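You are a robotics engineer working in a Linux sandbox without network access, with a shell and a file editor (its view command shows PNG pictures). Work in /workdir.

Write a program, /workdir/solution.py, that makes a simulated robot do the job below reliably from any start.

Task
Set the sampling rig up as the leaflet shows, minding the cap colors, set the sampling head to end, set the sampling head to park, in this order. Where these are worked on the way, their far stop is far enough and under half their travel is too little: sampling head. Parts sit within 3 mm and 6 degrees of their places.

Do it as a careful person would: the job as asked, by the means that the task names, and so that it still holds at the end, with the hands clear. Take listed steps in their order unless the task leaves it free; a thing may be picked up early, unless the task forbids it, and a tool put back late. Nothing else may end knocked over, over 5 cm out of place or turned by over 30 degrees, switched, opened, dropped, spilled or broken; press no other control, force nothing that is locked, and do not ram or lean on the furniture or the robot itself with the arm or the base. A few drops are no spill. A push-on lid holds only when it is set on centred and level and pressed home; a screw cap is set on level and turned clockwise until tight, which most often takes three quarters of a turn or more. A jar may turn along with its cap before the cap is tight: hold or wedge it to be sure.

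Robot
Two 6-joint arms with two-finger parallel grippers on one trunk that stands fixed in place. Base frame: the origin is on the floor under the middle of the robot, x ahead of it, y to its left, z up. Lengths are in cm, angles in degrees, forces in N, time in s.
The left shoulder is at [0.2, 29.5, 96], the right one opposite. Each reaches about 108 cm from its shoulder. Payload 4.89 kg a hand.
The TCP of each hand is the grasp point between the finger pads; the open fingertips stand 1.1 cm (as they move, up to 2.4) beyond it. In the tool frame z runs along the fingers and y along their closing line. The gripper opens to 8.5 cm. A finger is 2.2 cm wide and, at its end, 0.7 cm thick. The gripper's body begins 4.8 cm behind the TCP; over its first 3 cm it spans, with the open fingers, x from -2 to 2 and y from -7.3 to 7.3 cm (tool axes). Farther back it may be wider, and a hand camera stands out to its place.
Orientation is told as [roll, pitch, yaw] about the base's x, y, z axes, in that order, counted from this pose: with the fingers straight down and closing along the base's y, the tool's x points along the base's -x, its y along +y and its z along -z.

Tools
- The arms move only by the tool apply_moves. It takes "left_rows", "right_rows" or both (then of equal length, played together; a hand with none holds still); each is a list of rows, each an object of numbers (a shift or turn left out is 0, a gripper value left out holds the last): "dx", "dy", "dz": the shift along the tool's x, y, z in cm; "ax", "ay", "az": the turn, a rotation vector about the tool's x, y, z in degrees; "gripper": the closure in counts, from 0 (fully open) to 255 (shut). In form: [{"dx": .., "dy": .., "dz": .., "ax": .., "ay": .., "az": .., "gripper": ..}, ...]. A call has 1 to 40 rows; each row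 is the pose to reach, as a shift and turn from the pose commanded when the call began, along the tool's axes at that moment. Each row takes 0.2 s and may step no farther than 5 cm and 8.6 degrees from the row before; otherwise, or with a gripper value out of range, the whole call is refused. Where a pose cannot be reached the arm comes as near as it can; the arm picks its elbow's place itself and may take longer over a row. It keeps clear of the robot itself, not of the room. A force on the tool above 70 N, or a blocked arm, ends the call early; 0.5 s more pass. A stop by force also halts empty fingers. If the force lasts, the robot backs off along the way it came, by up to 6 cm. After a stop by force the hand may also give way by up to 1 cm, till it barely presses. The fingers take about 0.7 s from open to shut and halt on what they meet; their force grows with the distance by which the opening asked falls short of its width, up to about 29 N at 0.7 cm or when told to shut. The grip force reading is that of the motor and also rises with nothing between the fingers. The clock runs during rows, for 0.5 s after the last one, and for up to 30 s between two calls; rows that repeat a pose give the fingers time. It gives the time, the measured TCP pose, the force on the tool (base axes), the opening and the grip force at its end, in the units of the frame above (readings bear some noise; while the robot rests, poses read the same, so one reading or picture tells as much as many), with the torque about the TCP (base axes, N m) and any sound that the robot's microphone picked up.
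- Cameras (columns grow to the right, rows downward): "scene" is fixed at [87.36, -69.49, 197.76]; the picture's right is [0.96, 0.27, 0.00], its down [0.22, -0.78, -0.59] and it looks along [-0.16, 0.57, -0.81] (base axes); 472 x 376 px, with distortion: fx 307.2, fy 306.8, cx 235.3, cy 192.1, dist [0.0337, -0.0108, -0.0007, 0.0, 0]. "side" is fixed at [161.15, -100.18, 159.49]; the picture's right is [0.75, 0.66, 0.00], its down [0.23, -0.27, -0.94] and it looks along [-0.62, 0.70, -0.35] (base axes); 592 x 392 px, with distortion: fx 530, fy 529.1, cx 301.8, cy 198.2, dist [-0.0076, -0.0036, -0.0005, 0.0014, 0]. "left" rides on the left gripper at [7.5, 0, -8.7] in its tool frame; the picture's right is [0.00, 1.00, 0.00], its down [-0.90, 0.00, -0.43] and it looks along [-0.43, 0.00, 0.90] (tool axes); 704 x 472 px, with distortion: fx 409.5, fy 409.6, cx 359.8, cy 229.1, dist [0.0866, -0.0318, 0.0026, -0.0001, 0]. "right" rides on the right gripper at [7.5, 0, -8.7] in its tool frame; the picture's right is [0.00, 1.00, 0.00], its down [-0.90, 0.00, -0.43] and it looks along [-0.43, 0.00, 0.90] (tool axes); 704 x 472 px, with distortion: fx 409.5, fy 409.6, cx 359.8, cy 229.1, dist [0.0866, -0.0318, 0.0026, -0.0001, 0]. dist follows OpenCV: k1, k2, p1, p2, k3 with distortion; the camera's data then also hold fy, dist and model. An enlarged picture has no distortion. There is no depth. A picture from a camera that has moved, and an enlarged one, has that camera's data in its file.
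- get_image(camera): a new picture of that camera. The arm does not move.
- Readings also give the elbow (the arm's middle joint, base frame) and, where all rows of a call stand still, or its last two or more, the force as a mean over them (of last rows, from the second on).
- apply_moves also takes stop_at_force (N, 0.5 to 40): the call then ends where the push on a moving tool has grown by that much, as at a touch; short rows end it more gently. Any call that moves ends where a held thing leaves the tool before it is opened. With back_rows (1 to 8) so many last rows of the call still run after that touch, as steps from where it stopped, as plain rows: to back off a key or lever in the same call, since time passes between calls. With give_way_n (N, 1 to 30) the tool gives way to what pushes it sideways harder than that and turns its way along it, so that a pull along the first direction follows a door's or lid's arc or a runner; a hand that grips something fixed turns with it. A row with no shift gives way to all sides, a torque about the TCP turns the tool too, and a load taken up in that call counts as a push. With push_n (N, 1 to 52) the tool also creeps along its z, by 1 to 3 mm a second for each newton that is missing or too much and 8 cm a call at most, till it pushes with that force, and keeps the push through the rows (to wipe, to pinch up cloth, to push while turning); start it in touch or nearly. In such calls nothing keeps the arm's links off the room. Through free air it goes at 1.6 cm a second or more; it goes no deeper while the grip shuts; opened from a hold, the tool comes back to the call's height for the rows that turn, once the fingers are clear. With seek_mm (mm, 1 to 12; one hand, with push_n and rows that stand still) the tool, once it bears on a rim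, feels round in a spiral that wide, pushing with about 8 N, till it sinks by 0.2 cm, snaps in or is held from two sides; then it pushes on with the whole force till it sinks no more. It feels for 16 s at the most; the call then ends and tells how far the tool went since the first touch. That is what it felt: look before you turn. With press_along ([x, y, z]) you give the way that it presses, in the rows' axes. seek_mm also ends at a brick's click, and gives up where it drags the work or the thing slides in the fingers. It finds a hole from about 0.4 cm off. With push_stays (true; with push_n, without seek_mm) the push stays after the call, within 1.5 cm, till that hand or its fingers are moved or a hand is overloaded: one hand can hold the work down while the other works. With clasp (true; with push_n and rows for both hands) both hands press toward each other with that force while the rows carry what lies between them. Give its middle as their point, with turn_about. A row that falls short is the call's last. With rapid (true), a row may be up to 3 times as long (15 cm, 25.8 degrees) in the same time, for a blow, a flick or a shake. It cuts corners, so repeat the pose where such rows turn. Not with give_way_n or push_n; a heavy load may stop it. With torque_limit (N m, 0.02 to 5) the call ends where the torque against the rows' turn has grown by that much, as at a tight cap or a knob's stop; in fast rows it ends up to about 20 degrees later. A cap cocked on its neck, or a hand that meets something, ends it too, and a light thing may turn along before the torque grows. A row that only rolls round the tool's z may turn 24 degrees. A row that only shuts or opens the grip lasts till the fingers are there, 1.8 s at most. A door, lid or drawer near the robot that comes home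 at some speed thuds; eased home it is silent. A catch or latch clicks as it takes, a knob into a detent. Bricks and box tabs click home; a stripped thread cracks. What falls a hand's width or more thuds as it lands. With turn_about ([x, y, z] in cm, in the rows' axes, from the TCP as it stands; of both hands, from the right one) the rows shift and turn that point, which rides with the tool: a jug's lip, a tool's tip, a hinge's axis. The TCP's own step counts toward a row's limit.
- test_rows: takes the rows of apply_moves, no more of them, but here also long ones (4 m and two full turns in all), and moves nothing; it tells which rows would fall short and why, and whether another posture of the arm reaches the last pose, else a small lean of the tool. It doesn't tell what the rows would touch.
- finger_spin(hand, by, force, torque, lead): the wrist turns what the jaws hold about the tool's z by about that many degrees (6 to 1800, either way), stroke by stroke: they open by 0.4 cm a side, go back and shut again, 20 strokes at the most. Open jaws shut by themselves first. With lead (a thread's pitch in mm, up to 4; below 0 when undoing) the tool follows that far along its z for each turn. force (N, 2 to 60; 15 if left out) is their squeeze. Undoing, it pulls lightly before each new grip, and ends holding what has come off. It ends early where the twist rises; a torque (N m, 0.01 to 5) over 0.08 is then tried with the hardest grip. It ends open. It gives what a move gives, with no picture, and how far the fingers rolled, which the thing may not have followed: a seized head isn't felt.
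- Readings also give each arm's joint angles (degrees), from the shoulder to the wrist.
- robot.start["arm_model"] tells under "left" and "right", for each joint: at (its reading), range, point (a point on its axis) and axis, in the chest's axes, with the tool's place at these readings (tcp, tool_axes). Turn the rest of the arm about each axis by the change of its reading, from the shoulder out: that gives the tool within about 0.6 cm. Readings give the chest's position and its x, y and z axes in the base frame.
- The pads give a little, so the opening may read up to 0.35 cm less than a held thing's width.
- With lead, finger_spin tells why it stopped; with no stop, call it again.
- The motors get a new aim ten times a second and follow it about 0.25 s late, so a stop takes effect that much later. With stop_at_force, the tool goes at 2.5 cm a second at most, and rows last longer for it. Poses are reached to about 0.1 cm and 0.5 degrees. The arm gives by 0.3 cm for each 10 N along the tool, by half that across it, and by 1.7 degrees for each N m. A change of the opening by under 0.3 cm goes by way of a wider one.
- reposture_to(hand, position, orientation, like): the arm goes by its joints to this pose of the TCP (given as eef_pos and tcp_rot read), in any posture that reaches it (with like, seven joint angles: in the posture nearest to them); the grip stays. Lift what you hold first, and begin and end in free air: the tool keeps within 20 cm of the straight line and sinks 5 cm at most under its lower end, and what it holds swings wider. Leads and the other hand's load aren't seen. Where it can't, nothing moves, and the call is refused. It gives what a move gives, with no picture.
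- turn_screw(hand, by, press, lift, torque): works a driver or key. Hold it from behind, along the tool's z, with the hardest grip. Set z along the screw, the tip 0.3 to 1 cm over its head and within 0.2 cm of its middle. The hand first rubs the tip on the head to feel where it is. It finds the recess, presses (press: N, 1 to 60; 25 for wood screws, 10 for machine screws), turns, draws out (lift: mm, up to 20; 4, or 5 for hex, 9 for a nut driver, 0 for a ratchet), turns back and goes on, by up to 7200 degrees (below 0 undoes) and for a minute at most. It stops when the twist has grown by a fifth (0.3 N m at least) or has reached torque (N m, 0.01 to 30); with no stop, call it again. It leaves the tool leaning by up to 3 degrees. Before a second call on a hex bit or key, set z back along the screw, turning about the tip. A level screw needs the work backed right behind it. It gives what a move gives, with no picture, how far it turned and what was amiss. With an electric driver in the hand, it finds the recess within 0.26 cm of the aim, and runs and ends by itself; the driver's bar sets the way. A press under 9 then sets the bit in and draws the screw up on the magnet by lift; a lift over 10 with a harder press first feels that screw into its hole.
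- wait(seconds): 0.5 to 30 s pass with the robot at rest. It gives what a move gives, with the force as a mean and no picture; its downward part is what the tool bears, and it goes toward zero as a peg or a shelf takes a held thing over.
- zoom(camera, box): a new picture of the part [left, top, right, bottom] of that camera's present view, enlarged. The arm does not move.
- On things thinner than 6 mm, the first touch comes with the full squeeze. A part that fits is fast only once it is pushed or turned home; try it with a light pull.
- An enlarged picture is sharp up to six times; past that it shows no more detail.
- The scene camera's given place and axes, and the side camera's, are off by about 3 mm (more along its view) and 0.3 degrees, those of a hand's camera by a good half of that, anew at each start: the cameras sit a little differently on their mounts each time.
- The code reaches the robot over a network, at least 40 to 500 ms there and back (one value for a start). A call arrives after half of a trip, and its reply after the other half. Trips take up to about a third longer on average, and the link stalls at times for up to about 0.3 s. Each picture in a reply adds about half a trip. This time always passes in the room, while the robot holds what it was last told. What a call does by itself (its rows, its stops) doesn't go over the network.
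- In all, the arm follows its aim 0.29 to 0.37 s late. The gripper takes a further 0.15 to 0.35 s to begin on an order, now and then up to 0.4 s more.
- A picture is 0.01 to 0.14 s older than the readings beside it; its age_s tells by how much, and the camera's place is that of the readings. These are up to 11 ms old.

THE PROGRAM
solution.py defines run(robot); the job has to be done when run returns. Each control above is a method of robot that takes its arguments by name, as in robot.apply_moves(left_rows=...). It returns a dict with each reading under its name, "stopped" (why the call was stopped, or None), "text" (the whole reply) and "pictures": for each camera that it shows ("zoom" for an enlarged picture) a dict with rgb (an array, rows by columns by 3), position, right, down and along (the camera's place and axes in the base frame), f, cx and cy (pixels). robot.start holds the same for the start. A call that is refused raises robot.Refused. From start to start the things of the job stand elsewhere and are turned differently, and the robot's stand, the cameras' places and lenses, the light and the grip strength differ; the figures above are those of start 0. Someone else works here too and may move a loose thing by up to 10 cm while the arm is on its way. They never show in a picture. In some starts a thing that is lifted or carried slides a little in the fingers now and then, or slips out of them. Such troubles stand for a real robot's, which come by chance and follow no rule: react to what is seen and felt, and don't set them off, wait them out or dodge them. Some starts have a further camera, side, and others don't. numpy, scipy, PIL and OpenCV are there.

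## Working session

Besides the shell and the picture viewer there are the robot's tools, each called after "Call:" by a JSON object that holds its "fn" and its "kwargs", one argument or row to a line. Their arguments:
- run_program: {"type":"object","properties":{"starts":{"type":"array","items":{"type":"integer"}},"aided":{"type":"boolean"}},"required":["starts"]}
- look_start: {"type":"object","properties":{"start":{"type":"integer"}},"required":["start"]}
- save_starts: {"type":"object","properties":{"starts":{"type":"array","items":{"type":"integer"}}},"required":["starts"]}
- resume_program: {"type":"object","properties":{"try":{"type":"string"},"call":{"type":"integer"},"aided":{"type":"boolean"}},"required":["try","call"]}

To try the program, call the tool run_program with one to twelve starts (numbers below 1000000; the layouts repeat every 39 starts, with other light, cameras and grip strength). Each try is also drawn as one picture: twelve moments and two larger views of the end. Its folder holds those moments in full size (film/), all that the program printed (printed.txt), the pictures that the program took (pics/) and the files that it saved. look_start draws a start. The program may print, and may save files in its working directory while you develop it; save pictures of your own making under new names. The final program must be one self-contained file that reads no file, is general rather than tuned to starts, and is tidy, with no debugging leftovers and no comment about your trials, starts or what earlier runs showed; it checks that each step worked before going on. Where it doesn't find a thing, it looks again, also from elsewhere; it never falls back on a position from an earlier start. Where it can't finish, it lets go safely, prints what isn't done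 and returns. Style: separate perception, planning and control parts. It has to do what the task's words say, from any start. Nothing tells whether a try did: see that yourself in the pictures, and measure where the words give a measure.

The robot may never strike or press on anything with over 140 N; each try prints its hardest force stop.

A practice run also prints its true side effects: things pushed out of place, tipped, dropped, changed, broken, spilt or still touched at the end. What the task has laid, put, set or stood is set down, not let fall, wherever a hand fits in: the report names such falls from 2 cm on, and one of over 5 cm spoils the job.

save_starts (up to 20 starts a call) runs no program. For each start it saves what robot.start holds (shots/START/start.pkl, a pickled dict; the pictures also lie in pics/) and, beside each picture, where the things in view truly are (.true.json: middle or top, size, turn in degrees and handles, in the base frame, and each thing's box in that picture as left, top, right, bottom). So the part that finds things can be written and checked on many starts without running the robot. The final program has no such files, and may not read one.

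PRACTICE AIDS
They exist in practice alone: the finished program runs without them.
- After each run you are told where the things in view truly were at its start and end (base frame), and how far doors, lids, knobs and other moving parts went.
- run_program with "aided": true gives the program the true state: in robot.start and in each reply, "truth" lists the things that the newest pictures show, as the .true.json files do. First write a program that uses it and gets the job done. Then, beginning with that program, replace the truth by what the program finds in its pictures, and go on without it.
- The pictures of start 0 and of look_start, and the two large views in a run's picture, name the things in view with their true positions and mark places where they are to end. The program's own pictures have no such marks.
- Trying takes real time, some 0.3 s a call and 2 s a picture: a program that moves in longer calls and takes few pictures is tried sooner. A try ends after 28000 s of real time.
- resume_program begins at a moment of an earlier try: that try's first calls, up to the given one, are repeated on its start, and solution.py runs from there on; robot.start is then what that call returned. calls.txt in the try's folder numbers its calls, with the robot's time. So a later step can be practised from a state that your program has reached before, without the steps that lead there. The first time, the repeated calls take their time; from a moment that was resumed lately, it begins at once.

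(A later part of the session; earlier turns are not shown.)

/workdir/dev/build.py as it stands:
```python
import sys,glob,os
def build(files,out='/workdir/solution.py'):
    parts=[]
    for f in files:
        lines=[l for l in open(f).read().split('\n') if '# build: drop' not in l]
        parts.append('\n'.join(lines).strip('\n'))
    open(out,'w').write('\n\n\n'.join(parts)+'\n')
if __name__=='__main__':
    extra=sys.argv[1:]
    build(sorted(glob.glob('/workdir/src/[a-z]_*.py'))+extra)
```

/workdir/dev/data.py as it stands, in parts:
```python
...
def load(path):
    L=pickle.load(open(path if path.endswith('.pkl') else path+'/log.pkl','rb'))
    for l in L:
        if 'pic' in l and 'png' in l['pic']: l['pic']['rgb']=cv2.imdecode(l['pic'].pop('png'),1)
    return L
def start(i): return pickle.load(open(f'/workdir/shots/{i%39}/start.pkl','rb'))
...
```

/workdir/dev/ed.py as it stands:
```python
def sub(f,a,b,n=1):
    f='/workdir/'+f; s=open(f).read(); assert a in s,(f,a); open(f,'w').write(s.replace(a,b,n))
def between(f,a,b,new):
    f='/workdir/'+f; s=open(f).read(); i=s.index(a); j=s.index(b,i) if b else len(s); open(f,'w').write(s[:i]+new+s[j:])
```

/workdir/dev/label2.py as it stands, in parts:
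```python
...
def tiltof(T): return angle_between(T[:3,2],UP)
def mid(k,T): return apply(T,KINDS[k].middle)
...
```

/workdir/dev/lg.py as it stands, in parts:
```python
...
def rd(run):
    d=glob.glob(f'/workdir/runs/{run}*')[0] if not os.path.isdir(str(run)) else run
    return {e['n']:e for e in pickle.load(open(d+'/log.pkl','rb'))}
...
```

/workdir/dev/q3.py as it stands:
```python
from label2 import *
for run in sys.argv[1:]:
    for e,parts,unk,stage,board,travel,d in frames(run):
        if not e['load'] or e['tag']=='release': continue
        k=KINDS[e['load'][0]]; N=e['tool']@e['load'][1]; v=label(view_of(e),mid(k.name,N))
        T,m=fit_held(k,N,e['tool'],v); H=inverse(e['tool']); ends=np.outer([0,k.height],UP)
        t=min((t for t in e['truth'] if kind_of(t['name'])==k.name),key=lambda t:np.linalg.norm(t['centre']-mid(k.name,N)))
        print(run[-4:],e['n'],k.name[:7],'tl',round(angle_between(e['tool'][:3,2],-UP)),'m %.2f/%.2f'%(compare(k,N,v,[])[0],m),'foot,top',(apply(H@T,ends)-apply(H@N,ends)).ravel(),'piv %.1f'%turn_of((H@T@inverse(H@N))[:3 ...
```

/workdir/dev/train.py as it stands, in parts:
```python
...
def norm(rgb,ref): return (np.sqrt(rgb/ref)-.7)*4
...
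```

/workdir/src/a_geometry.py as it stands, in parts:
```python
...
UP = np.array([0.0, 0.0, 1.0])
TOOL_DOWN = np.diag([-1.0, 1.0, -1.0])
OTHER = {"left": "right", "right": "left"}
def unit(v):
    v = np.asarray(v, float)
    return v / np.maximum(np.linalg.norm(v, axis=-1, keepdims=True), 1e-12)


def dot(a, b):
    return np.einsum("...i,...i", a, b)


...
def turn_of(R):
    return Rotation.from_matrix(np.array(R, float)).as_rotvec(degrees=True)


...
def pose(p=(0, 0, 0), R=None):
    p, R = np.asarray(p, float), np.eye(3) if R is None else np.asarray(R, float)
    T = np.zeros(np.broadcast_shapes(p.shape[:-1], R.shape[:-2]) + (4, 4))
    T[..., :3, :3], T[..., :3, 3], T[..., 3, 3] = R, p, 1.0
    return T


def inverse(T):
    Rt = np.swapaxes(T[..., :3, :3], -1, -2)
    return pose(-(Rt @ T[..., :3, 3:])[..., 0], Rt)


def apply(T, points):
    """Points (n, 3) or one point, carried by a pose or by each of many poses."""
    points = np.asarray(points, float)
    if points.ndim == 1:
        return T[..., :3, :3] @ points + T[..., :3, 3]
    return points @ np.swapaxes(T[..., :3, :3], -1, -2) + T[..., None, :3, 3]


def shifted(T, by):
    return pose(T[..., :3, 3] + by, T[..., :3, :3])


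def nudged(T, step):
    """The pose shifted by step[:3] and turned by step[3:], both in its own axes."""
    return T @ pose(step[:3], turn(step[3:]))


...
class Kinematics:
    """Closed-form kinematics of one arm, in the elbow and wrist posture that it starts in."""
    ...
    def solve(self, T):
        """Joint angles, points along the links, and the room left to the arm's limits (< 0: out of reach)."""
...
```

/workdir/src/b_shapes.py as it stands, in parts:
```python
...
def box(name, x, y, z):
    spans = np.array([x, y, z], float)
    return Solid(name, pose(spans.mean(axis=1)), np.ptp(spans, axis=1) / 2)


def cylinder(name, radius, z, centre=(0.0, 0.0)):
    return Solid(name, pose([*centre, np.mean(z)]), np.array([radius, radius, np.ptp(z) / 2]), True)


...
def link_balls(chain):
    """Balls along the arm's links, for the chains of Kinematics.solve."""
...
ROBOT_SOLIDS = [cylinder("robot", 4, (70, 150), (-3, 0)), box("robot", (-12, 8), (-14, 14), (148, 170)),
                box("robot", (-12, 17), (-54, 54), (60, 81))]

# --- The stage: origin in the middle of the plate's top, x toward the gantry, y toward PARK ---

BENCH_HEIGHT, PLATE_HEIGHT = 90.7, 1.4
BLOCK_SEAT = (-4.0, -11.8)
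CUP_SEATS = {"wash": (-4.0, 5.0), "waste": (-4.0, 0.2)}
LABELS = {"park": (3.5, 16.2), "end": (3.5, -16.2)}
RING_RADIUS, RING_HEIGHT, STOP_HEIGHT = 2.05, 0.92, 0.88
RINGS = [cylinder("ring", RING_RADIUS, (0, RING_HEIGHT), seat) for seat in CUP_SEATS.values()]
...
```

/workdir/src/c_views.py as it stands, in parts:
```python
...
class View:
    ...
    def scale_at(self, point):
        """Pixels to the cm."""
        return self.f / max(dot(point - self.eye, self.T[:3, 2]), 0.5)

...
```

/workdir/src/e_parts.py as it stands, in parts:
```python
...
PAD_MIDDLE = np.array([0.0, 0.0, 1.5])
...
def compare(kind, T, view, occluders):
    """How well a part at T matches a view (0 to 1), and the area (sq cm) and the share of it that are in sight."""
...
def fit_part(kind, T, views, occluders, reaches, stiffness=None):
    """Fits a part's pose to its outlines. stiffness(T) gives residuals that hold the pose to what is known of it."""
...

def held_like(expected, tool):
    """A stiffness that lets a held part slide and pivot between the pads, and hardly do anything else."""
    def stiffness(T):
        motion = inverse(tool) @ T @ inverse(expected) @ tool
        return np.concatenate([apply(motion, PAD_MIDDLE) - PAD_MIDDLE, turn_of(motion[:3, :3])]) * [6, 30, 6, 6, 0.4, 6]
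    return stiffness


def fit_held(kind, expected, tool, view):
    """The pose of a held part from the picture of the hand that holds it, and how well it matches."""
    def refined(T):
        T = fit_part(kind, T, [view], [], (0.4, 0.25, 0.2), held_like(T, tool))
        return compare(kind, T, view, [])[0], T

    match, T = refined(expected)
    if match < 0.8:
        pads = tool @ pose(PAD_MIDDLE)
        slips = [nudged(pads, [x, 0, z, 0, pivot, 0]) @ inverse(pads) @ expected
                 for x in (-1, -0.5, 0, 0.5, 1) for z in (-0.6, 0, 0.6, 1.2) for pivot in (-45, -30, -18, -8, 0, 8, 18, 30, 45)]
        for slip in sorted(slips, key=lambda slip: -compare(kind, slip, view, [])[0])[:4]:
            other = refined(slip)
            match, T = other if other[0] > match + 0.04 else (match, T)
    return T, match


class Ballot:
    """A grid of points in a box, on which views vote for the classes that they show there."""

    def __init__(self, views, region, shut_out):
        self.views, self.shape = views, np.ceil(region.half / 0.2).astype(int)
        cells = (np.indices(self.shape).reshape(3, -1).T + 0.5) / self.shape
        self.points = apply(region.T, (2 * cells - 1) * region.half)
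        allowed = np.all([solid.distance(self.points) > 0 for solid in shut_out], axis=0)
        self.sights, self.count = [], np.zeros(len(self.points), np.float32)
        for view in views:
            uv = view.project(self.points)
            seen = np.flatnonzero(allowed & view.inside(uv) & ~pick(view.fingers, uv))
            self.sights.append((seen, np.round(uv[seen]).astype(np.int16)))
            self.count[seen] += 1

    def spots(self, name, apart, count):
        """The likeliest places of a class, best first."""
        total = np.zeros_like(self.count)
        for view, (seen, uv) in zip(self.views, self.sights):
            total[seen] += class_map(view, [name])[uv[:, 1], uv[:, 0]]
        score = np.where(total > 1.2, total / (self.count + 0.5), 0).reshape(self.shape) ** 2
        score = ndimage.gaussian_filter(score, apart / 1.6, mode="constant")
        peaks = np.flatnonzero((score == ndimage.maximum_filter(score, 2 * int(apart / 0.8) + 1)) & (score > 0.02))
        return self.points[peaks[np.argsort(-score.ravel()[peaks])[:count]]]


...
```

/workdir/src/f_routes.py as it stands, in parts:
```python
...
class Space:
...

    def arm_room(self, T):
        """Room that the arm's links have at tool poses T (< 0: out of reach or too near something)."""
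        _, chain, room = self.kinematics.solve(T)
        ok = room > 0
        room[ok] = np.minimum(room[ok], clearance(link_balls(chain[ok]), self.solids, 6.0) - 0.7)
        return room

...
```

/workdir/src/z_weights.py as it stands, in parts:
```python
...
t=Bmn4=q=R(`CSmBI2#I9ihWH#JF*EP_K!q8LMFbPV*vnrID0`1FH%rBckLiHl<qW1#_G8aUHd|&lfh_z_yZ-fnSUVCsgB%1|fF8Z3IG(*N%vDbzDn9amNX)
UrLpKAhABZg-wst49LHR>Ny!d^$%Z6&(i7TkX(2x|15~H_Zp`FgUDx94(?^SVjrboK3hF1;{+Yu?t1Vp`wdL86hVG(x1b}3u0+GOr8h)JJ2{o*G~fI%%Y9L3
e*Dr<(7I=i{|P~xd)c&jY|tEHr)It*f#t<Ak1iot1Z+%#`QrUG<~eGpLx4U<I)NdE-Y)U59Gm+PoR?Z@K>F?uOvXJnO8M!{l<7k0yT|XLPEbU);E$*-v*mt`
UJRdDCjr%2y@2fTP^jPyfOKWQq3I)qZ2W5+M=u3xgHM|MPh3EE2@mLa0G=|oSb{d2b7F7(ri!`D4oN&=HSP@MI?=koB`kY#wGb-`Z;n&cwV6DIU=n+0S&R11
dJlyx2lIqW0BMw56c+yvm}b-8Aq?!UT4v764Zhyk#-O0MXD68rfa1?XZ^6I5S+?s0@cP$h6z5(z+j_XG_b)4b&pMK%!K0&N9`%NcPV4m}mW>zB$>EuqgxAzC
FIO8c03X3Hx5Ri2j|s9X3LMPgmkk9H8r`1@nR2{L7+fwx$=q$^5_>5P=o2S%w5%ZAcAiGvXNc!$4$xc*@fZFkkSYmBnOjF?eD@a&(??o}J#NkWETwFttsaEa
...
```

```bash
cd /workdir/dev; python3 - <<'EOF'
from ed import *
sub('src/e_parts.py', "* [6, 30, 6, 6, 0.4, 6]", "* [50, 100, 50, 20, 2.5, 20]")
EOF
python3 q3.py 015_start0 015_start16 015_start18 015_start29 015_start3 015_start38 016_start0 016_start1 016_start2 016_start22 016_start4 016_start8 2>&1 | awk 'NR%2==0' | cut -c1-170 | head -70
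```

```text
art0 15 block tl 15 m 0.85/0.88 foot,top [-0.15  0.04 -0.06 -0.11  0.04 -0.05] piv -0.8 true [-0.04  0.04  0.02] 0
rt16 16 block tl 15 m 0.87/0.89 foot,top [-0.09  0.08  0.02 -0.01  0.08  0.05] piv -1.8 true [ 0.02  0.04 -0.05] 0
rt16 28 block tl 15 m 0.88/0.90 foot,top [-0.05  0.12 -0.04  0.    0.12 -0.02] piv -1.3 true [ 0.06  0.   -0.04] 1
rt18 10 block tl 15 m 0.83/0.88 foot,top [-0.07 -0.14  0.04 -0.02 -0.14  0.05] piv -1.2 true [-0.   -0.03 -0.01] 0
rt18 20 block tl 15 m 0.82/0.87 foot,top [-0.09 -0.14  0.05 -0.06 -0.14  0.06] piv -0.7 true [ 0.   -0.06 -0.03] 0
rt18 30 block tl 15 m 0.86/0.90 foot,top [-0.03 -0.14  0.04 -0.06 -0.14  0.03] piv 0.6 true [-0.04  0.04  0.03] 3
rt18 56 blue vi tl 15 m 0.65/0.82 foot,top [-2.24 -0.01  0.6  -0.87 -0.01  1.22] piv -18.3 true [ 0.04 -0.01 -0.05] 0
rt18 66 blue vi tl 15 m 0.65/0.82 foot,top [-1.16 -0.01 -0.55  0.18 -0.01  0.06] piv -18.1 true [-0.02 -0.01 -0.06] 0
rt18 87 yellow  tl 0 m 0.80/0.83 foot,top [ 0.06 -0.03  0.06  0.06 -0.03  0.06] piv 0.1 true [ 0.01 -0.11  0.01] 0
rt18 107 cream c tl 0 m 0.85/0.86 foot,top [-0.05 -0.02 -0.01  0.07 -0.02 -0.01] piv -1.6 true [-0.02  0.    0.04] 1
rt18 117 cream c tl 0 m 0.86/0.87 foot,top [-0.03 -0.01 -0.02  0.05 -0.01 -0.01] piv -1.2 true [-0.08 -0.07  0.07] 0
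rt18 127 cream c tl 0 m 0.87/0.87 foot,top [-0.02 -0.02 -0.02  0.04 -0.02 -0.02] piv -0.8 true [-0.05 -0.01 -0.04] 0
rt18 147 orange  tl 0 m 0.62/0.82 foot,top [-1.67  0.    1.1  -0.38  0.    1.31] piv -17.9 true [ 0.14  0.02 -0.13] 9
rt18 170 rinse v tl 0 m 0.72/0.88 foot,top [-3.8  -0.03 -1.1   0.49 -0.03  0.66] piv -43.9 true [ 0.04 -0.03  0.56] 1
rt18 180 rinse v tl 0 m 0.73/0.89 foot,top [-2.25 -0.02  0.97 -0.32 -0.02  1.29] piv -18.1 true [ 0.01 -0.04  0.57] 0
rt18 212 rinse v tl 15 m 0.85/0.84 foot,top [-0.06 -0.06  0.01  0.01 -0.05  0.03] piv -0.7 true [-0.06  0.08  0.02] 0
rt18 237 syringe tl 30 m 0.61/0.67 foot,top [-0.81 -0.02  1.31 -0.97 -0.02  1.22] piv 0.8 true [0.05 0.02 0.01] 1
rt18 247 syringe tl 31 m 0.60/0.62 foot,top [-0.01 -0.04 -0.01  0.02 -0.03  0.01] piv -0.2 true [-0.04  0.    0.14] 1
rt18 257 syringe tl 30 m 0.58/0.59 foot,top [-0.01 -0.03 -0.01  0.02 -0.03  0.01] piv -0.1 true [-0.03  0.05  0.11] 0
rt29 16 block tl 15 m 0.84/0.90 foot,top [-0.2   0.09 -0.1  -0.13  0.09 -0.08] piv -1.6 true [-0.   -0.03  0.  ] 1
rt29 28 block tl 16 m 0.83/0.90 foot,top [-0.23  0.09 -0.09 -0.17  0.09 -0.07] piv -1.4 true [-0.01 -0.05 -0.06] 0
rt29 51 blue vi tl 0 m 0.80/0.80 foot,top [ 0.06  0.03 -0.    0.01  0.03 -0.  ] piv 0.6 true [ 0.09 -0.08 -0.05] 1
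rt29 63 blue vi tl 1 m 0.79/0.85 foot,top [-2.52  0.01  0.61 -0.14  0.01  1.25] piv -30.5 true [ 0.09 -0.01 -0.08] 1
rt29 75 blue vi tl 0 m 0.79/0.81 foot,top [ 0.02  0.03 -0.01 -0.01  0.03 -0.01] piv 0.3 true [ 0.09  0.04 -0.08] 0
rt29 98 yellow  tl 0 m 0.84/0.84 foot,top [-0.01  0.04 -0.01 -0.04  0.04 -0.01] piv 0.3 true [ 0.06 -0.01 -0.05] 1
rt29 121 cream c tl 1 m 0.82/0.84 foot,top [-0.11  0.07 -0.11 -0.06  0.07 -0.11] piv -0.7 true [ 0.08  0.01 -0.04] 1
rt29 133 cream c tl 0 m 0.83/0.86 foot,top [-0.12  0.08 -0.12 -0.07  0.08 -0.12] piv -0.8 true [ 0.01 -0.09  0.03] 1
rt29 158 orange  tl 0 m 0.81/0.84 foot,top [ 0.06 -0.    0.1   0.1  -0.    0.1 ] piv -0.6 true [0.06 0.   0.01] 0
rt29 181 rinse v tl 30 m 0.85/0.85 foot,top [0.03 0.01 0.02 0.02 0.01 0.01] piv 0.1 true [-0.01  0.01  0.03] 0
rt29 192 rinse v tl 30 m 0.88/0.84 foot,top [ 0.02  0.01 -0.   -0.03  0.01 -0.03] piv 0.5 true [-0.04 -0.01  0.01] 0
rt29 204 rinse v tl 31 m 0.85/0.82 foot,top [ 0.    0.01 -0.01 -0.05  0.01 -0.03] piv 0.5 true [-0.03  0.   -0.08] 0
rt29 225 rinse v tl 32 m 0.88/0.88 foot,top [ 0.03 -0.   -0.   -0.   -0.   -0.02] piv 0.4 true [-0.06 -0.03 -0.06] 2
rt29 245 syringe tl 30 m 0.63/0.68 foot,top [-0.17  0.   -0.11 -0.09  0.   -0.06] piv -0.4 true [ 0.02  0.03 -0.03] 1
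rt29 257 syringe tl 32 m 0.65/0.67 foot,top [-0.32  0.01 -0.19 -0.05  0.01 -0.03] piv -1.4 true [-0.21  0.03 -0.15] 0
art3 10 block tl 15 m 0.86/0.88 foot,top [-0.1   0.02 -0.09 -0.07  0.02 -0.08] piv -0.6 true [ 0.01 -0.01 -0.04] 0
art3 22 block tl 15 m 0.86/0.89 foot,top [-0.16 -0.01 -0.1  -0.12 -0.01 -0.09] piv -1.0 true [-0.01 -0.01  0.02] 0
art3 34 block tl 16 m 0.86/0.89 foot,top [-0.11  0.02 -0.11 -0.07  0.02 -0.1 ] piv -0.9 true [ 0.02  0.05 -0.02] 0
art3 57 blue vi tl 0 m 0.75/0.83 foot,top [-0.22 -0.03 -0.09 -0.12 -0.02 -0.09] piv -1.2 true [-0.01 -0.03  0.03] 0
art3 69 blue vi tl 0 m 0.74/0.86 foot,top [-1.4  -0.01  1.2  -0.83 -0.01  1.24] piv -6.9 true [-0.02 -0.05 -0.07] 0
art3 90 yellow  tl 0 m 0.73/0.81 foot,top [-0.22 -0.02 -0.13 -0.15 -0.02 -0.13] piv -0.9 true [-0.04 -0.06 -0.09] 1
art3 112 cream c tl 15 m 0.76/0.86 foot,top [-0.28 -0.04 -0.17 -0.2  -0.04 -0.19] piv -1.1 true [ 0.02 -0.02  0.03] 0
art3 124 cream c tl 15 m 0.82/0.89 foot,top [-0.19 -0.04 -0.15 -0.15 -0.04 -0.16] piv -0.5 true [-0.04  0.02  0.02] 0
art3 136 cream c tl 15 m 0.77/0.85 foot,top [-0.21 -0.03 -0.17 -0.24 -0.04 -0.16] piv 0.4 true [-0.02 -0.03 -0.02] 0
art3 158 orange  tl 0 m 0.80/0.87 foot,top [-0.21 -0.04 -0.16 -0.2  -0.04 -0.16] piv -0.1 true [ 0.04 -0.03 -0.03] 0
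art3 180 rinse v tl 45 m 0.74/0.93 foot,top [-0.04  0.01  0.01 -0.2   0.01 -0.14] piv 2.0 true [-0.01  0.06  0.02] 0
art3 192 rinse v tl 46 m 0.76/0.94 foot,top [-0.05  0.    0.01 -0.23  0.   -0.16] piv 2.3 true [0.01 0.03 0.  ] 0
art3 214 rinse v tl 30 m 0.88/0.84 foot,top [-0.03  0.01 -0.04 -0.11  0.01 -0.08] piv 0.8 true [-0.02  0.06 -0.06] 1
art3 237 syringe tl 45 m 0.59/0.70 foot,top [-1.11  0.01  0.49 -1.05  0.    0.54] piv -0.3 true [ 0.05 -0.03  0.01] 0
art3 249 syringe tl 45 m 0.55/0.72 foot,top [-1.07  0.    0.53 -1.04 -0.    0.55] piv -0.2 true [ 0.09 -0.03  0.07] 1
art3 261 syringe tl 45 m 0.69/0.70 foot,top [-0.6   0.02 -0.11 -0.52  0.02 -0.03] piv -0.5 true [-0.18  0.07 -0.2 ] 4
rt38 16 block tl 15 m 0.78/0.86 foot,top [-0.08 -0.17  0.01 -0.08 -0.17  0.01] piv -0.1 true [-0.03  0.01  0.02] 0
rt38 28 block tl 14 m 0.77/0.85 foot,top [-0.18 -0.16 -0.05 -0.09 -0.16 -0.03] piv -2.1 true [-0.01  0.01  0.01] 3
rt38 51 blue vi tl 0 m 0.66/0.71 foot,top [-1.06 -0.02  0.55 -0.4  -0.02  0.59] piv -8.1 true [-0.04 -0.02 -0.01] 0
rt38 63 blue vi tl 0 m 0.68/0.71 foot,top [-0.09 -0.03 -0.02 -0.03 -0.03 -0.02] piv -0.7 true [ 0.    0.01 -0.01] 0
rt38 75 blue vi tl 0 m 0.66/0.68 foot,top [-0.09 -0.02 -0.03 -0.05 -0.02 -0.03] piv -0.5 true [-0.06  0.02 -0.03] 0
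rt38 96 yellow  tl 0 m 0.68/0.77 foot,top [-2.47 -0.01  0.02 -0.12 -0.01  0.66] piv -30.1 true [-0.07 -0.03 -0.08] 1
rt38 119 cream c tl 0 m 0.80/0.82 foot,top [-0.05 -0.06 -0.08 -0.12 -0.06 -0.08] piv 0.9 true [-0.08 -0.01 -0.03] 0
rt38 130 cream c tl 0 m 0.78/0.82 foot,top [-0.14 -0.08 -0.11 -0.13 -0.08 -0.11] piv -0.2 true [-0.08 -0.02 -0.08] 0
rt38 150 orange  tl 0 m 0.78/0.81 foot,top [-0.08 -0.06 -0.03 -0.06 -0.06 -0.03] piv -0.2 true [-0.03 -0.03  0.01] 1
rt38 173 rinse v tl 30 m 0.86/0.86 foot,top [-0.02 -0.   -0.01 -0.05 -0.   -0.03] piv 0.4 true [ 0.07 -0.02 -0.04] 0
rt38 185 rinse v tl 30 m 0.85/0.85 foot,top [ 0.   -0.01  0.01  0.09 -0.01  0.06] piv -0.9 true [ 0.04  0.02 -0.05] 0
art0 65 block tl 15 m 0.86/0.87 foot,top [0.02 0.11 0.1  0.04 0.11 0.1 ] piv -0.4 true [ 0.15 -0.07  0.09] 0
art0 150 white v tl 0 m 0.77/0.86 foot,top [-2.57  0.01  0.62 -0.18  0.01  1.27] piv -30.5 true [ 0.04 -0.   -0.04] 1
art1 66 block tl 0 m 0.78/0.86 foot,top [ 0.18 -0.01  0.29  0.13 -0.01  0.29] piv 1.0 true [ 0.02 -0.06  0.46] 0
art1 110 red via tl 0 m 0.87/0.88 foot,top [0.03 0.04 0.03 0.02 0.04 0.03] piv 0.1 true [-0.03 -0.   -0.  ] 0
art2 89 blue vi tl 0 m 0.76/0.80 foot,top [0.12 0.04 0.04 0.06 0.04 0.04] piv 0.8 true [ 0.04 -0.05 -0.02] 0
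art2 126 white v tl 0 m 0.66/0.76 foot,top [-1.78  0.01  0.97 -0.31  0.01  1.2 ] piv -18.2 true [ 0.04 -0.04  0.04] 1
art4 77 block tl 15 m 0.91/0.91 foot,top [-0.03 -0.01 -0.04  0.01 -0.01 -0.03] piv -0.9 true [ 0.05  0.11 -0.05] 0
art4 252 block tl 0 m 0.89/0.90 foot,top [-0.01 -0.03  0.01  0.03 -0.03  0.01] piv -1.0 true [ 0.    0.02 -0.07] 0
art4 295 blue vi tl 0 m 0.76/0.88 foot,top [-2.53 -0.02  0.66 -0.16 -0.02  1.3 ] piv -30.3 true [-0.09  0.04 -0.05] 1
```

```bash
cd /workdir; grep -n -B3 -A2 "fell short" runs/016_start1/notes.txt runs/016_start22/notes.txt | cut -c1-220; cat dev/lg.py | head -60
```

```text
import sys,os,glob,pickle; sys.path[:0]=['/workdir/src','/workdir/dev']
os.environ['OPENBLAS_NUM_THREADS']='1'
from g_moves import *
np.set_printoptions(precision=2,suppress=True,linewidth=200)
def rd(run):
    d=glob.glob(f'/workdir/runs/{run}*')[0] if not os.path.isdir(str(run)) else run
    return {e['n']:e for e in pickle.load(open(d+'/log.pkl','rb'))}
def view_of(e):
    p=dict(e['pic']); p['rgb']=cv2.imdecode(p['png'],1); v=View(p,e['side'],e['gap']); v.T=nudged(v.reported,e['mount']); return v
def world_at(e):
    s,b,t,P=e['world']; return World(s,b,t,[Part(KINDS[k],T,seat) for k,T,seat in P if k in KINDS])
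PAL=np.array([(0,0,0),(255,0,0),(255,255,0),(0,255,0),(0,80,255),(255,255,255),(0,255,255),(90,0,140),(170,120,255),(255,230,170),(255,120,0),(255,0,255),(150,150,150),(0,120,120),(120,255,120),(255,150,150),(120,120,0),(255,255,120),(120,60,0)],np.uint8)
def draw(v,solids,img=None,col=(0,255,0)):
    img=v.rgb.copy() if img is None else img
    for s in solids:
        c=s.corners()
        if ((c-v.eye)@v.T[:3,2]).min()<1: continue
        h=cv2.convexHull(np.round(v.project(c)*8).astype(np.int32)); cv2.polylines(img,[h],True,col,1,cv2.LINE_AA,3)
    return img
def lab(v,focus):
    label(v,focus); return cv2.resize(PAL[v.labels.argmax(0)],tuple(v.size),interpolation=cv2.INTER_NEAREST)
def sheet(imgs,cols,name='v/a.png',scale=1.):
    h,w=imgs[0].shape[:2]; imgs=[cv2.resize(i,(int(w*scale),int(h*scale)),interpolation=cv2.INTER_AREA) for i in imgs]
    imgs+=[0*imgs[0]]*(-len(imgs)%cols)
    cv2.imwrite('/workdir/'+name,np.vstack([np.hstack(imgs[k:k+cols]) for k in range(0,len(imgs),cols)])[...,::-1])
def tag(img,t):
    img=np.ascontiguousarray(img); cv2.putText(img,str(t),(5,24),0,0.8,(255,255,0),2); return img
if __name__=='__main__':
    L=rd(sys.argv[1]); mode=sys.argv[2]; ns=[]
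    for a in sys.argv[3:]:
        ns+=list(range(int(a.split('-')[0]),int(a.split('-')[-1])+1))
    ns=[n for n in ns if n in L]
    if mode=='m':
        for n in ns:
            e=L[n]; s=e['side']
            if 'reply' in e:
                r=e['reply']; print(n,e['tag'],s[0],e['rows'],e['opts'],r['t'],r[s+'_eef_pos'],r[s+'_tcp_rot'],'F',r[s+'_wrist_force'],r[s+'_wrist_torque'],'g',r[s+'_finger_gap'],r[s+'_grasp_force'],(r['stopped'] or '')[:60],{k:v for k,v in r.items() if 'mean' in k} or '')
            else: print(n,'pic',e['tag'])
    elif mode=='t':
        for n in ns: print(n,L[n].get('reply',{}).get('text'))
    else:
        out=[]
        for n in ns:
            e=L[n]
            if 'pic' not in e: continue
            v=view_of(e); w=world_at(e)
            if e['load']:
                p=Part(KINDS[e['load'][0]],e['tool']@e['load'][1]); w.parts=[p]
            out.append(tag(draw(v,w.loose()) if 'o' in mode else v.rgb.copy(),n))
            if 'l' in mode:
                d=v.T[:3,2]; focus=v.eye+d*(v.eye[2]-93)/max(-d[2],.3) if not e['load'] else p.middle
                out.append(lab(v,focus))
        sheet(out,2 if len(out)<=4 else 4 if 'l' in mode else 3,scale=1 if len(out)<=4 else .55 if 'l' in mode else .66)
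```

```bash
cd /workdir/dev; python3 - <<'EOF'
from ed import *
between('src/e_parts.py', "def held_like(", "class Ballot:", '''def held_like(expected, tool):
    """A stiffness that lets a held part sink and pivot between the pads, and hardly do anything else."""
    def stiffness(T):
        motion = inverse(tool) @ T @ inverse(expected) @ tool
        shift, up = apply(motion, PAD_MIDDLE) - PAD_MIDDLE, tool[2, :3]
        return np.concatenate([80 * shift - 55 * dot(shift, up) * up, turn_of(motion[:3, :3]) * [20, 2.5, 20]])
    return stiffness


def fit_held(kind, expected, tool, view):
    """The pose of a held part from the picture of the hand that holds it: as expected, unless it has plainly shifted."""
    ends = np.outer([0, kind.height], UP)

    def evidence(T):
        match, area, _ = compare(kind, T, view, [])
        departure = np.linalg.norm(apply(T, ends) - apply(expected, ends), axis=1).mean()
        return (match - 0.4) * area * view.scale_at(apply(T, kind.middle)) ** 2 / (1 + 0.08 * min(departure, 2.0))

    def refined(T):
        return fit_part(kind, T, [view], [], (0.4, 0.25, 0.2), held_like(T, tool))

    best = refined(expected)
    if compare(kind, best, view, [])[0] < 0.8:
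        pads = tool @ pose(PAD_MIDDLE)
        slips = [nudged(pads, [x, 0, z, 0, pivot, 0]) @ inverse(pads) @ expected
                 for x in (-1, -0.5, 0, 0.5, 1) for z in (-0.6, 0, 0.6, 1.2) for pivot in (-45, -30, -18, -8, 0, 8, 18, 30, 45)]
        other = max(map(refined, sorted(slips, key=evidence)[-4:]), key=evidence)
        best = other if evidence(other) > 1.2 * max(evidence(best), 0) else best
    seen_to_move = np.linalg.norm(np.cross(apply(best, ends) - apply(expected, ends), unit(apply(expected, ends) - view.eye)), axis=1)
    return best if seen_to_move.max() > 0.22 and evidence(best) > 1.1 * max(evidence(expected), 0) else expected


''')
sub('dev/q3.py', "T,m=fit_held(k,N,e['tool'],v);", "T=fit_held(k,N,e['tool'],v); m=compare(k,T,v,[])[0];")
sub('dev/q3.py', "        print(", "        if np.allclose(T,N) and np.linalg.norm(t['centre']+d-mid(k.name,N))<.22 and abs(t['tilt']-tiltof(N))<4: continue\n        print(")
EOF
python3 q3.py 015_start0 015_start16 015_start18 015_start29 015_start3 015_start38 016_start0 016_start1 016_start2 016_start22 016_start4 016_start8 2>&1 | cut -c1-150 | head -70; grep -n "held up" ../runs/016_start1/*.txt ../runs/016_start22/*.txt | cut -c1-200
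```

```text
rt18 147 orange  tl 0 m 0.62/0.81 foot,top [-0.36 -0.02  0.06  0.4  -0.02  0.13] piv -10.4 true [ 0.14  0.02 -0.13] 9
rt18 165 rinse v tl 0 m 0.74/0.81 foot,top [-0.07 -0.03  0.28  0.07 -0.03  0.28] piv -1.2 true [-0.04 -0.04  0.6 ] 0
rt18 170 rinse v tl 0 m 0.72/0.81 foot,top [-0.13 -0.01  0.23  0.09 -0.01  0.24] piv -2.0 true [ 0.04 -0.03  0.56] 1
rt18 175 rinse v tl 0 m 0.72/0.81 foot,top [-0.09 -0.01  0.37  0.07 -0.01  0.38] piv -1.5 true [-0.08 -0.1   0.6 ] 0
rt18 180 rinse v tl 0 m 0.73/0.73 foot,top [0. 0. 0. 0. 0. 0.] piv 0.0 true [ 0.01 -0.04  0.57] 0
rt18 185 rinse v tl 0 m 0.73/0.81 foot,top [-0.08 -0.04  0.28  0.08 -0.04  0.28] piv -1.4 true [ 0.03 -0.06  0.59] 0
rt29 240 syringe tl 30 m 0.61/0.64 foot,top [-0.21 -0.   -0.22 -0.02 -0.   -0.1 ] piv -1.0 true [ 0.05  0.01 -0.06] 1
rt29 245 syringe tl 30 m 0.63/0.66 foot,top [-0.2  -0.01 -0.21 -0.02 -0.01 -0.1 ] piv -0.9 true [ 0.02  0.03 -0.03] 1
rt29 251 syringe tl 30 m 0.66/0.69 foot,top [-0.18 -0.01 -0.17 -0.01 -0.01 -0.08] piv -0.9 true [-0.02  0.07 -0.01] 1
rt29 257 syringe tl 32 m 0.65/0.65 foot,top [0. 0. 0. 0. 0. 0.] piv 0.0 true [-0.21  0.03 -0.15] 0
art3 57 blue vi tl 0 m 0.75/0.83 foot,top [-0.12 -0.03 -0.36 -0.03 -0.03 -0.36] piv -1.1 true [-0.01 -0.03  0.03] 0
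art3 63 blue vi tl 0 m 0.73/0.78 foot,top [-0.11 -0.04 -0.39 -0.04 -0.04 -0.39] piv -0.9 true [-0.01  0.02 -0.03] 0
art3 69 blue vi tl 0 m 0.74/0.80 foot,top [-0.11 -0.01 -0.37 -0.03 -0.01 -0.37] piv -1.0 true [-0.02 -0.05 -0.07] 0
art3 75 blue vi tl 0 m 0.77/0.82 foot,top [-0.12 -0.02 -0.31 -0.02 -0.02 -0.31] piv -1.3 true [ 0.03 -0.05 -0.07] 0
art3 90 yellow  tl 0 m 0.73/0.80 foot,top [-0.12 -0.02 -0.32 -0.03 -0.02 -0.32] piv -1.0 true [-0.04 -0.06 -0.09] 1
art3 96 yellow  tl 0 m 0.71/0.80 foot,top [-0.13 -0.04 -0.39 -0.04 -0.04 -0.39] piv -1.1 true [-0.04  0.02 -0.03] 1
art3 112 cream c tl 15 m 0.76/0.85 foot,top [-0.21 -0.04 -0.27 -0.06 -0.04 -0.31] piv -2.1 true [ 0.02 -0.02  0.03] 0
art3 118 cream c tl 15 m 0.80/0.87 foot,top [-0.14 -0.03 -0.22 -0.06 -0.03 -0.24] piv -1.0 true [ 0.03  0.06 -0.03] 0
art3 124 cream c tl 15 m 0.82/0.88 foot,top [-0.12 -0.06 -0.25 -0.08 -0.06 -0.26] piv -0.6 true [-0.04  0.02  0.02] 0
art3 130 cream c tl 15 m 0.79/0.85 foot,top [-0.16 -0.04 -0.27 -0.1  -0.04 -0.28] piv -0.8 true [0.04 0.01 0.02] 0
art3 136 cream c tl 15 m 0.77/0.84 foot,top [-0.09 -0.04 -0.29 -0.14 -0.05 -0.27] piv 0.8 true [-0.02 -0.03 -0.02] 0
art3 152 orange  tl 0 m 0.79/0.86 foot,top [-0.09 -0.03 -0.34 -0.04 -0.03 -0.34] piv -0.7 true [ 0.06 -0.04 -0.01] 0
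art3 158 orange  tl 0 m 0.80/0.87 foot,top [-0.09 -0.04 -0.34 -0.05 -0.04 -0.34] piv -0.5 true [ 0.04 -0.03 -0.03] 0
art3 186 rinse v tl 45 m 0.73/0.91 foot,top [-0.08  0.03 -0.5  -0.11  0.04 -0.53] piv 0.4 true [ 0.03  0.02 -0.02] 0
art3 198 rinse v tl 45 m 0.72/0.91 foot,top [-0.08  0.02 -0.5  -0.11  0.02 -0.53] piv 0.4 true [ 0.06 -0.    0.02] 0
art3 237 syringe tl 45 m 0.59/0.71 foot,top [ 0.08  0.03 -0.5  -0.03  0.03 -0.62] piv 0.7 true [ 0.05 -0.03  0.01] 0
art3 243 syringe tl 45 m 0.59/0.71 foot,top [ 0.01  0.04 -0.61 -0.    0.04 -0.62] piv 0.1 true [-0.02 -0.02 -0.06] 1
art3 249 syringe tl 45 m 0.55/0.71 foot,top [ 0.09  0.02 -0.47 -0.04  0.02 -0.6 ] piv 0.8 true [ 0.09 -0.03  0.07] 1
art3 255 syringe tl 45 m 0.66/0.66 foot,top [0. 0. 0. 0. 0. 0.] piv 0.0 true [-0.2   0.1  -0.26] 4
art3 261 syringe tl 45 m 0.69/0.69 foot,top [0. 0. 0. 0. 0. 0.] piv 0.0 true [-0.18  0.07 -0.2 ] 4
rt38 28 block tl 14 m 0.77/0.85 foot,top [-0.14 -0.2  -0.09 -0.05 -0.2  -0.07] piv -2.0 true [-0.01  0.01  0.01] 3
rt38 34 block tl 16 m 0.79/0.87 foot,top [-0.12 -0.2  -0.02 -0.06 -0.2  -0.  ] piv -1.3 true [-0.01 -0.03  0.04] 0
art1 66 block tl 0 m 0.78/0.88 foot,top [ 0.04 -0.02  0.46  0.07 -0.02  0.46] piv -0.8 true [ 0.02 -0.06  0.46] 0
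../runs/016_start1/printed.txt:1:Trying again: the right arm was held up on its way (it fell short).
../runs/016_start22/printed.txt:1:Trying again: the left arm was held up on its way (it fell short).
```

```bash
cd /workdir/dev; python3 - <<'EOF'
from lg import *
for r in ['015_start3','015_start38','015_start18','016_start1']:
    L=rd(r); e=[e for e in L.values() if 'pic' in e][-1]; print(r,e['mount'])
for r in ['016_start1','016_start22']:
    L=rd(r)
    for n,e in L.items():
        if 'reply' in e and ('short' in e['reply']['text'] or 'near' in e['reply']['text']): print(r,n,e['rows'],e['reply']['text'][:700])
EOF
cut -c1-160 ../runs/016_start1/notes.txt | head -30
```

```text
015_start3 [0. 0. 0. 0. 0. 0.]
015_start38 [0. 0. 0. 0. 0. 0.]
015_start18 [0. 0. 0. 0. 0. 0.]
016_start1 [-0.01  0.01 -0.03 -0.22 -0.08  0.01]
016_start1 247 28 t: 722.2
left_eef_pos: [27.74, 73.19, 134.04]
left_tcp_rot: [-0.1, -0.1, 54.8]
left_wrist_force: [0.1, 1.6, 0.1]
left_wrist_torque: [-0.01, -0.01, 0.01]
left_finger_gap: 2.3
left_grasp_force: 0.1
left_joint angles: [-75.8, -10.7, 0.0, 69.2, 58.5, 89.8, -21.1]
left_elbow: [4.77, 34.18, 137.79]
right_eef_pos: [50.01, 29.24, 111.82]
right_tcp_rot: [-34.5, -26.8, 35.6]
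right_wrist_force: [0.2, 0.7, 0.2]
right_wrist_torque: [-0.02, 0.0, 0.0]
right_finger_gap: 2.31
right_grasp_force: 0.0
right_joint angles: [60.2, 49.7, 0.0, 33.2, 90.8, 132.0, 30.1]
right_elbow: [21.52, -13.61, 123.77]
right hand out of reach, approached as far as the arm can: row 4 (row 4: the arm would meet the other arm; short 
016_start22 150 9 t: 441.1
left_eef_pos: [38.88, -33.33, 107.74]
left_tcp_rot: [-18.6, -1.0, 47.9]
left_wrist_force: [0.1, 0.0, -0.3]
left_wrist_torque: [-0.02, 0.0, -0.01]
left_finger_gap: 4.74
left_grasp_force: 0.2
left_joint angles: [58.9, 37.0, 0.0, 56.4, 110.9, 96.2, 105.7]
left_elbow: [18.69, 19.87, 130.14]
left hand out of reach, approached as far as the arm can: row 3 (row 3: the arm would meet the other arm; short by 1.4 cm and 6.0 degrees)
right_eef_pos: [27.87, -73.19, 133.85]
right_tcp_rot: [0.2, 0.0, -55.0]
right_wrist_force: [0.1, 0.1, 0.4]
right_wrist_torque: [0.0, 0.02, -0.04]
right_finger_gap: 8.52
right_grasp_force: 0.0
right_joint angles: [-75.7, -10.7, 0.0, 69.5, 58.8, 89.8, -20.6]
right_e
[32 82s] calibrate [64.52 17.52 92.09] -0.02 ['left', 'right']
[36 94s] find_head 0.00
[53 127s] search 6 views, missing []
[57 149s] next_move block [block] left tilts 0/0 to block cost 0.2 open 6.0
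[60 163s] confirm block True err [ 0.01 -0.01 -0.01] tilt 0.0/0
[63 171s] close_in gap 4.01 off [ 0.03 -0.06 -0.08] F [ 0.13 -0.23  0.15]
[66 178s] look_in_hand gap 4.01 err [-0.04  0.04  0.45] tilt 0.2/0
[69 184s] press_down [60.55  5.67 95.32] F [-1.21 -0.48  1.32] None
[70 201s] press_down [60.54  5.46 94.89] F [ 0.73 -0.11  3.88] None
[70 201s] lower True off [ 0.02 -0.2   0.01] F [ 0.73 -0.11  3.88] None
[73 206s] release block
[77 212s] inspect block block err [ 0.07 -0.07 -0.01] tilt 0.0/0
[81 222s] next_move blue vial [blue vial] left tilts 0/0 to well 1 cost 0.5 open 3.5
[83 228s] confirm blue vial True err [-0.    0.02  0.04] tilt 0.0/0
[86 237s] close_in gap 1.48 off [ 0.09 -0.04 -0.04] F [-0.12  0.03  0.25]
[90 246s] look_in_hand gap 1.48 err [ 0.01 -0.05 -0.05] tilt 0.1/1
[92 254s] lower True off [-0.02 -0.01  0.  ] F [0.1 0.5 0.8] stopped in row 26 (left hand): the force on the tool changed by as much as was asked; the commanded
[95 258s] release well 1
[99 272s] next_move red vial [red vial] right tilts 0/0 to well 2 cost 0.5 open 3.5
[103 293s] confirm red vial True err [-0.04  0.03  0.04] tilt 0.0/0
[106 301s] close_in gap 1.46 off [-0.05 -0.07  0.07] F [ 0.07  0.26 -0.09]
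[110 311s] look_in_hand gap 1.46 err [ 0.01 -0.   -0.01] tilt 0.3/0
[113 319s] press_down [60.51  8.5  98.18] F [-0.35 -0.46  3.24] None
[113 319s] lower True off [-0.04  0.01 -0.03] F [-0.35 -0.46  3.24] None
[116 323s] release well 2
[120 332s] lose block [60.57  5.63 93.39] err [ 0.07  0.03 -0.01] tilt 0.0/0
[122 339s] lose red vial [60.57  8.53 95.04] err [-0.03 -0.07  0.04] tilt 0.0/0
[126 347s] search 3 views, missing ['block']
[128 361s] lose blue vial [60.57 11.43 95.04] err [0.07 0.03 0.04] tilt 0.0/0
[128 361s] lose red vial [60.5  10.26 95.6 ] err [-0.1   1.66  0.6 ] tilt 54.4/0
```

```bash
cd /workdir/dev; ls ../shots | head -5; python3 - <<'EOF'
from lg import *
st=pickle.load(open(glob.glob('/workdir/shots/*/start.pkl')[0],'rb'))
K={s:Kinematics(st,s) for s in OTHER}
for r,n in [('016_start1',247),('016_start22',150)]:
    L=rd(r); e=L[n]; rp=e['reply']; s=e['side']; o=OTHER[s]
    print(rp['text'][rp['text'].index('out of reach'):][:400])
    prev=[x for k,x in L.items() if k<n and 'reply' in x and o+'_eef_pos' in x['reply']][-1]['reply']
    ch={}
    for side,R in((s,rp),(o,prev)):
        T=pose(R[side+'_eef_pos'],Rotation.from_euler('xyz',R[side+'_tcp_rot'],degrees=True).as_matrix()@TOOL_DOWN)
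        ch[side]=K[side].solve(T)[1]; print(side,ch[side].round(0).tolist())
    a,b=link_balls(ch[s]),link_balls(ch[o]); D=np.linalg.norm(a[:,None,:3]-b[None,:,:3],axis=-1); print(D.min(),np.unravel_index(D.argmin(),D.shape))
    for k in (n-2,n-1,n+1):
        x=L[k]
        if 'reply' in x: print(k,x['side'],x['rows'],x['reply'][x['side']+'_eef_pos'],x['reply'][x['side']+'_tcp_rot'],x['reply'][x['side']+'_joint angles'])
EOF
```

```text
0
1
10
11
12
out of reach, approached as far as the arm can: row 4 (row 4: the arm would meet the other arm; short by 3.4 cm and 0.0 degrees)
right joints allow a turn about the tool's z of: [140.0, -200.0]
chest position: [0.0, -0.0, 96.01]
chest axes: [[1.0, 0.0, 0.0], [0.0, 1.0, 0.0], [0.0, 0.0, 1.0]]
right [[-6.0, -35.0, 96.0], [10.0, -7.0, 123.0], [21.0, -14.0, 123.0], [41.0, 20.0, 128.0], [30.0, 27.0, 128.0], [35.0, 35.0, 130.0], [41.0, 33.0, 122.0]]
left [[19.0, 39.0, 96.0], [17.0, 31.0, 138.0], [5.0, 34.0, 138.0], [13.0, 67.0, 158.0], [25.0, 63.0, 158.0], [28.0, 73.0, 158.0], [28.0, 73.0, 148.0]]
9.628935554765038 (np.int64(23), np.int64(5))
245 right 19 [50.96, 30.94, 104.26] [-34.5, -26.7, 35.6] [60.2, 53.4, 0.0, 37.5, 98.7, 132.1, 30.1]
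248 right 19 [64.2, -31.14, 118.03] [-1.2, 23.8, 34.3] [2.9, 27.2, 0.0, 48.4, 55.5, 103.2, -29.2]
out of reach, approached as far as the arm can: row 3 (row 3: the arm would meet the other arm; short by 1.4 cm and 6.0 degrees)
right_eef_pos: [27.87, -73.19, 133.85]
right_tcp_rot: [0.2, 0.0, -55.0]
right_wrist_force: [0.1, 0.1, 0.4]
right_wrist_torque: [0.0, 0.02, -0.04]
right_finger_gap: 8.52
right_grasp_force: 0.0
right_joint angles: [-75.7, -10.7, 0.0, 69.5, 58.8, 89.8, -20.6]
right_elbow: [
left [[-6.0, 35.0, 96.0], [7.0, 13.0, 130.0], [19.0, 20.0, 130.0], [39.0, -14.0, 128.0], [28.0, -20.0, 128.0], [33.0, -28.0, 131.0], [35.0, -31.0, 121.0]]
right [[19.0, -39.0, 96.0], [17.0, -31.0, 138.0], [5.0, -34.0, 138.0], [13.0, -67.0, 158.0], [25.0, -64.0, 158.0], [28.0, -73.0, 158.0], [28.0, -73.0, 148.0]]
12.54362520567793 (np.int64(23), np.int64(5))
148 left 16 [40.13, -33.29, 108.72] [-14.6, 3.4, 51.1] [56.7, 38.7, 0.0, 50.8, 104.4, 91.3, 108.0]
151 left 40 [27.54, 73.11, 134.4] [0.2, -0.1, 55.2] [-75.9, -10.7, 0.0, 68.7, 58.2, 90.1, -20.8]
```

```bash
cd /workdir/dev; python3 - <<'EOF'
from ed import *
sub('src/b_shapes.py', '''                box("robot", (-12, 17), (-54, 54), (60, 81))]
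''', '''                box("robot", (-12, 17), (-54, 54), (60, 81))]


def waiting_arm(side):
    """The solids of the parked arm on the left (side 1) or on the right (side -1)."""
    return [cylinder("robot", 7, (85, 146), (18, 35 * side)), box("robot", (-2, 18), (25 * side, 41 * side), (130, 146)),
            box("robot", (0, 36), (45 * side, 82 * side), (130, 166))]

''')
sub('src/f_routes.py', '''    def arm_room(self, T):''', '''    def __post_init__(self):
        self.solids = self.solids + waiting_arm(-np.sign(self.kinematics.base[1]))

    def arm_room(self, T):''')
EOF
cd ..; python3 dev/build.py dev/spy.py; rm -f STOP; wc solution.py
```

```text
  3105  15284 197790 solution.py
```

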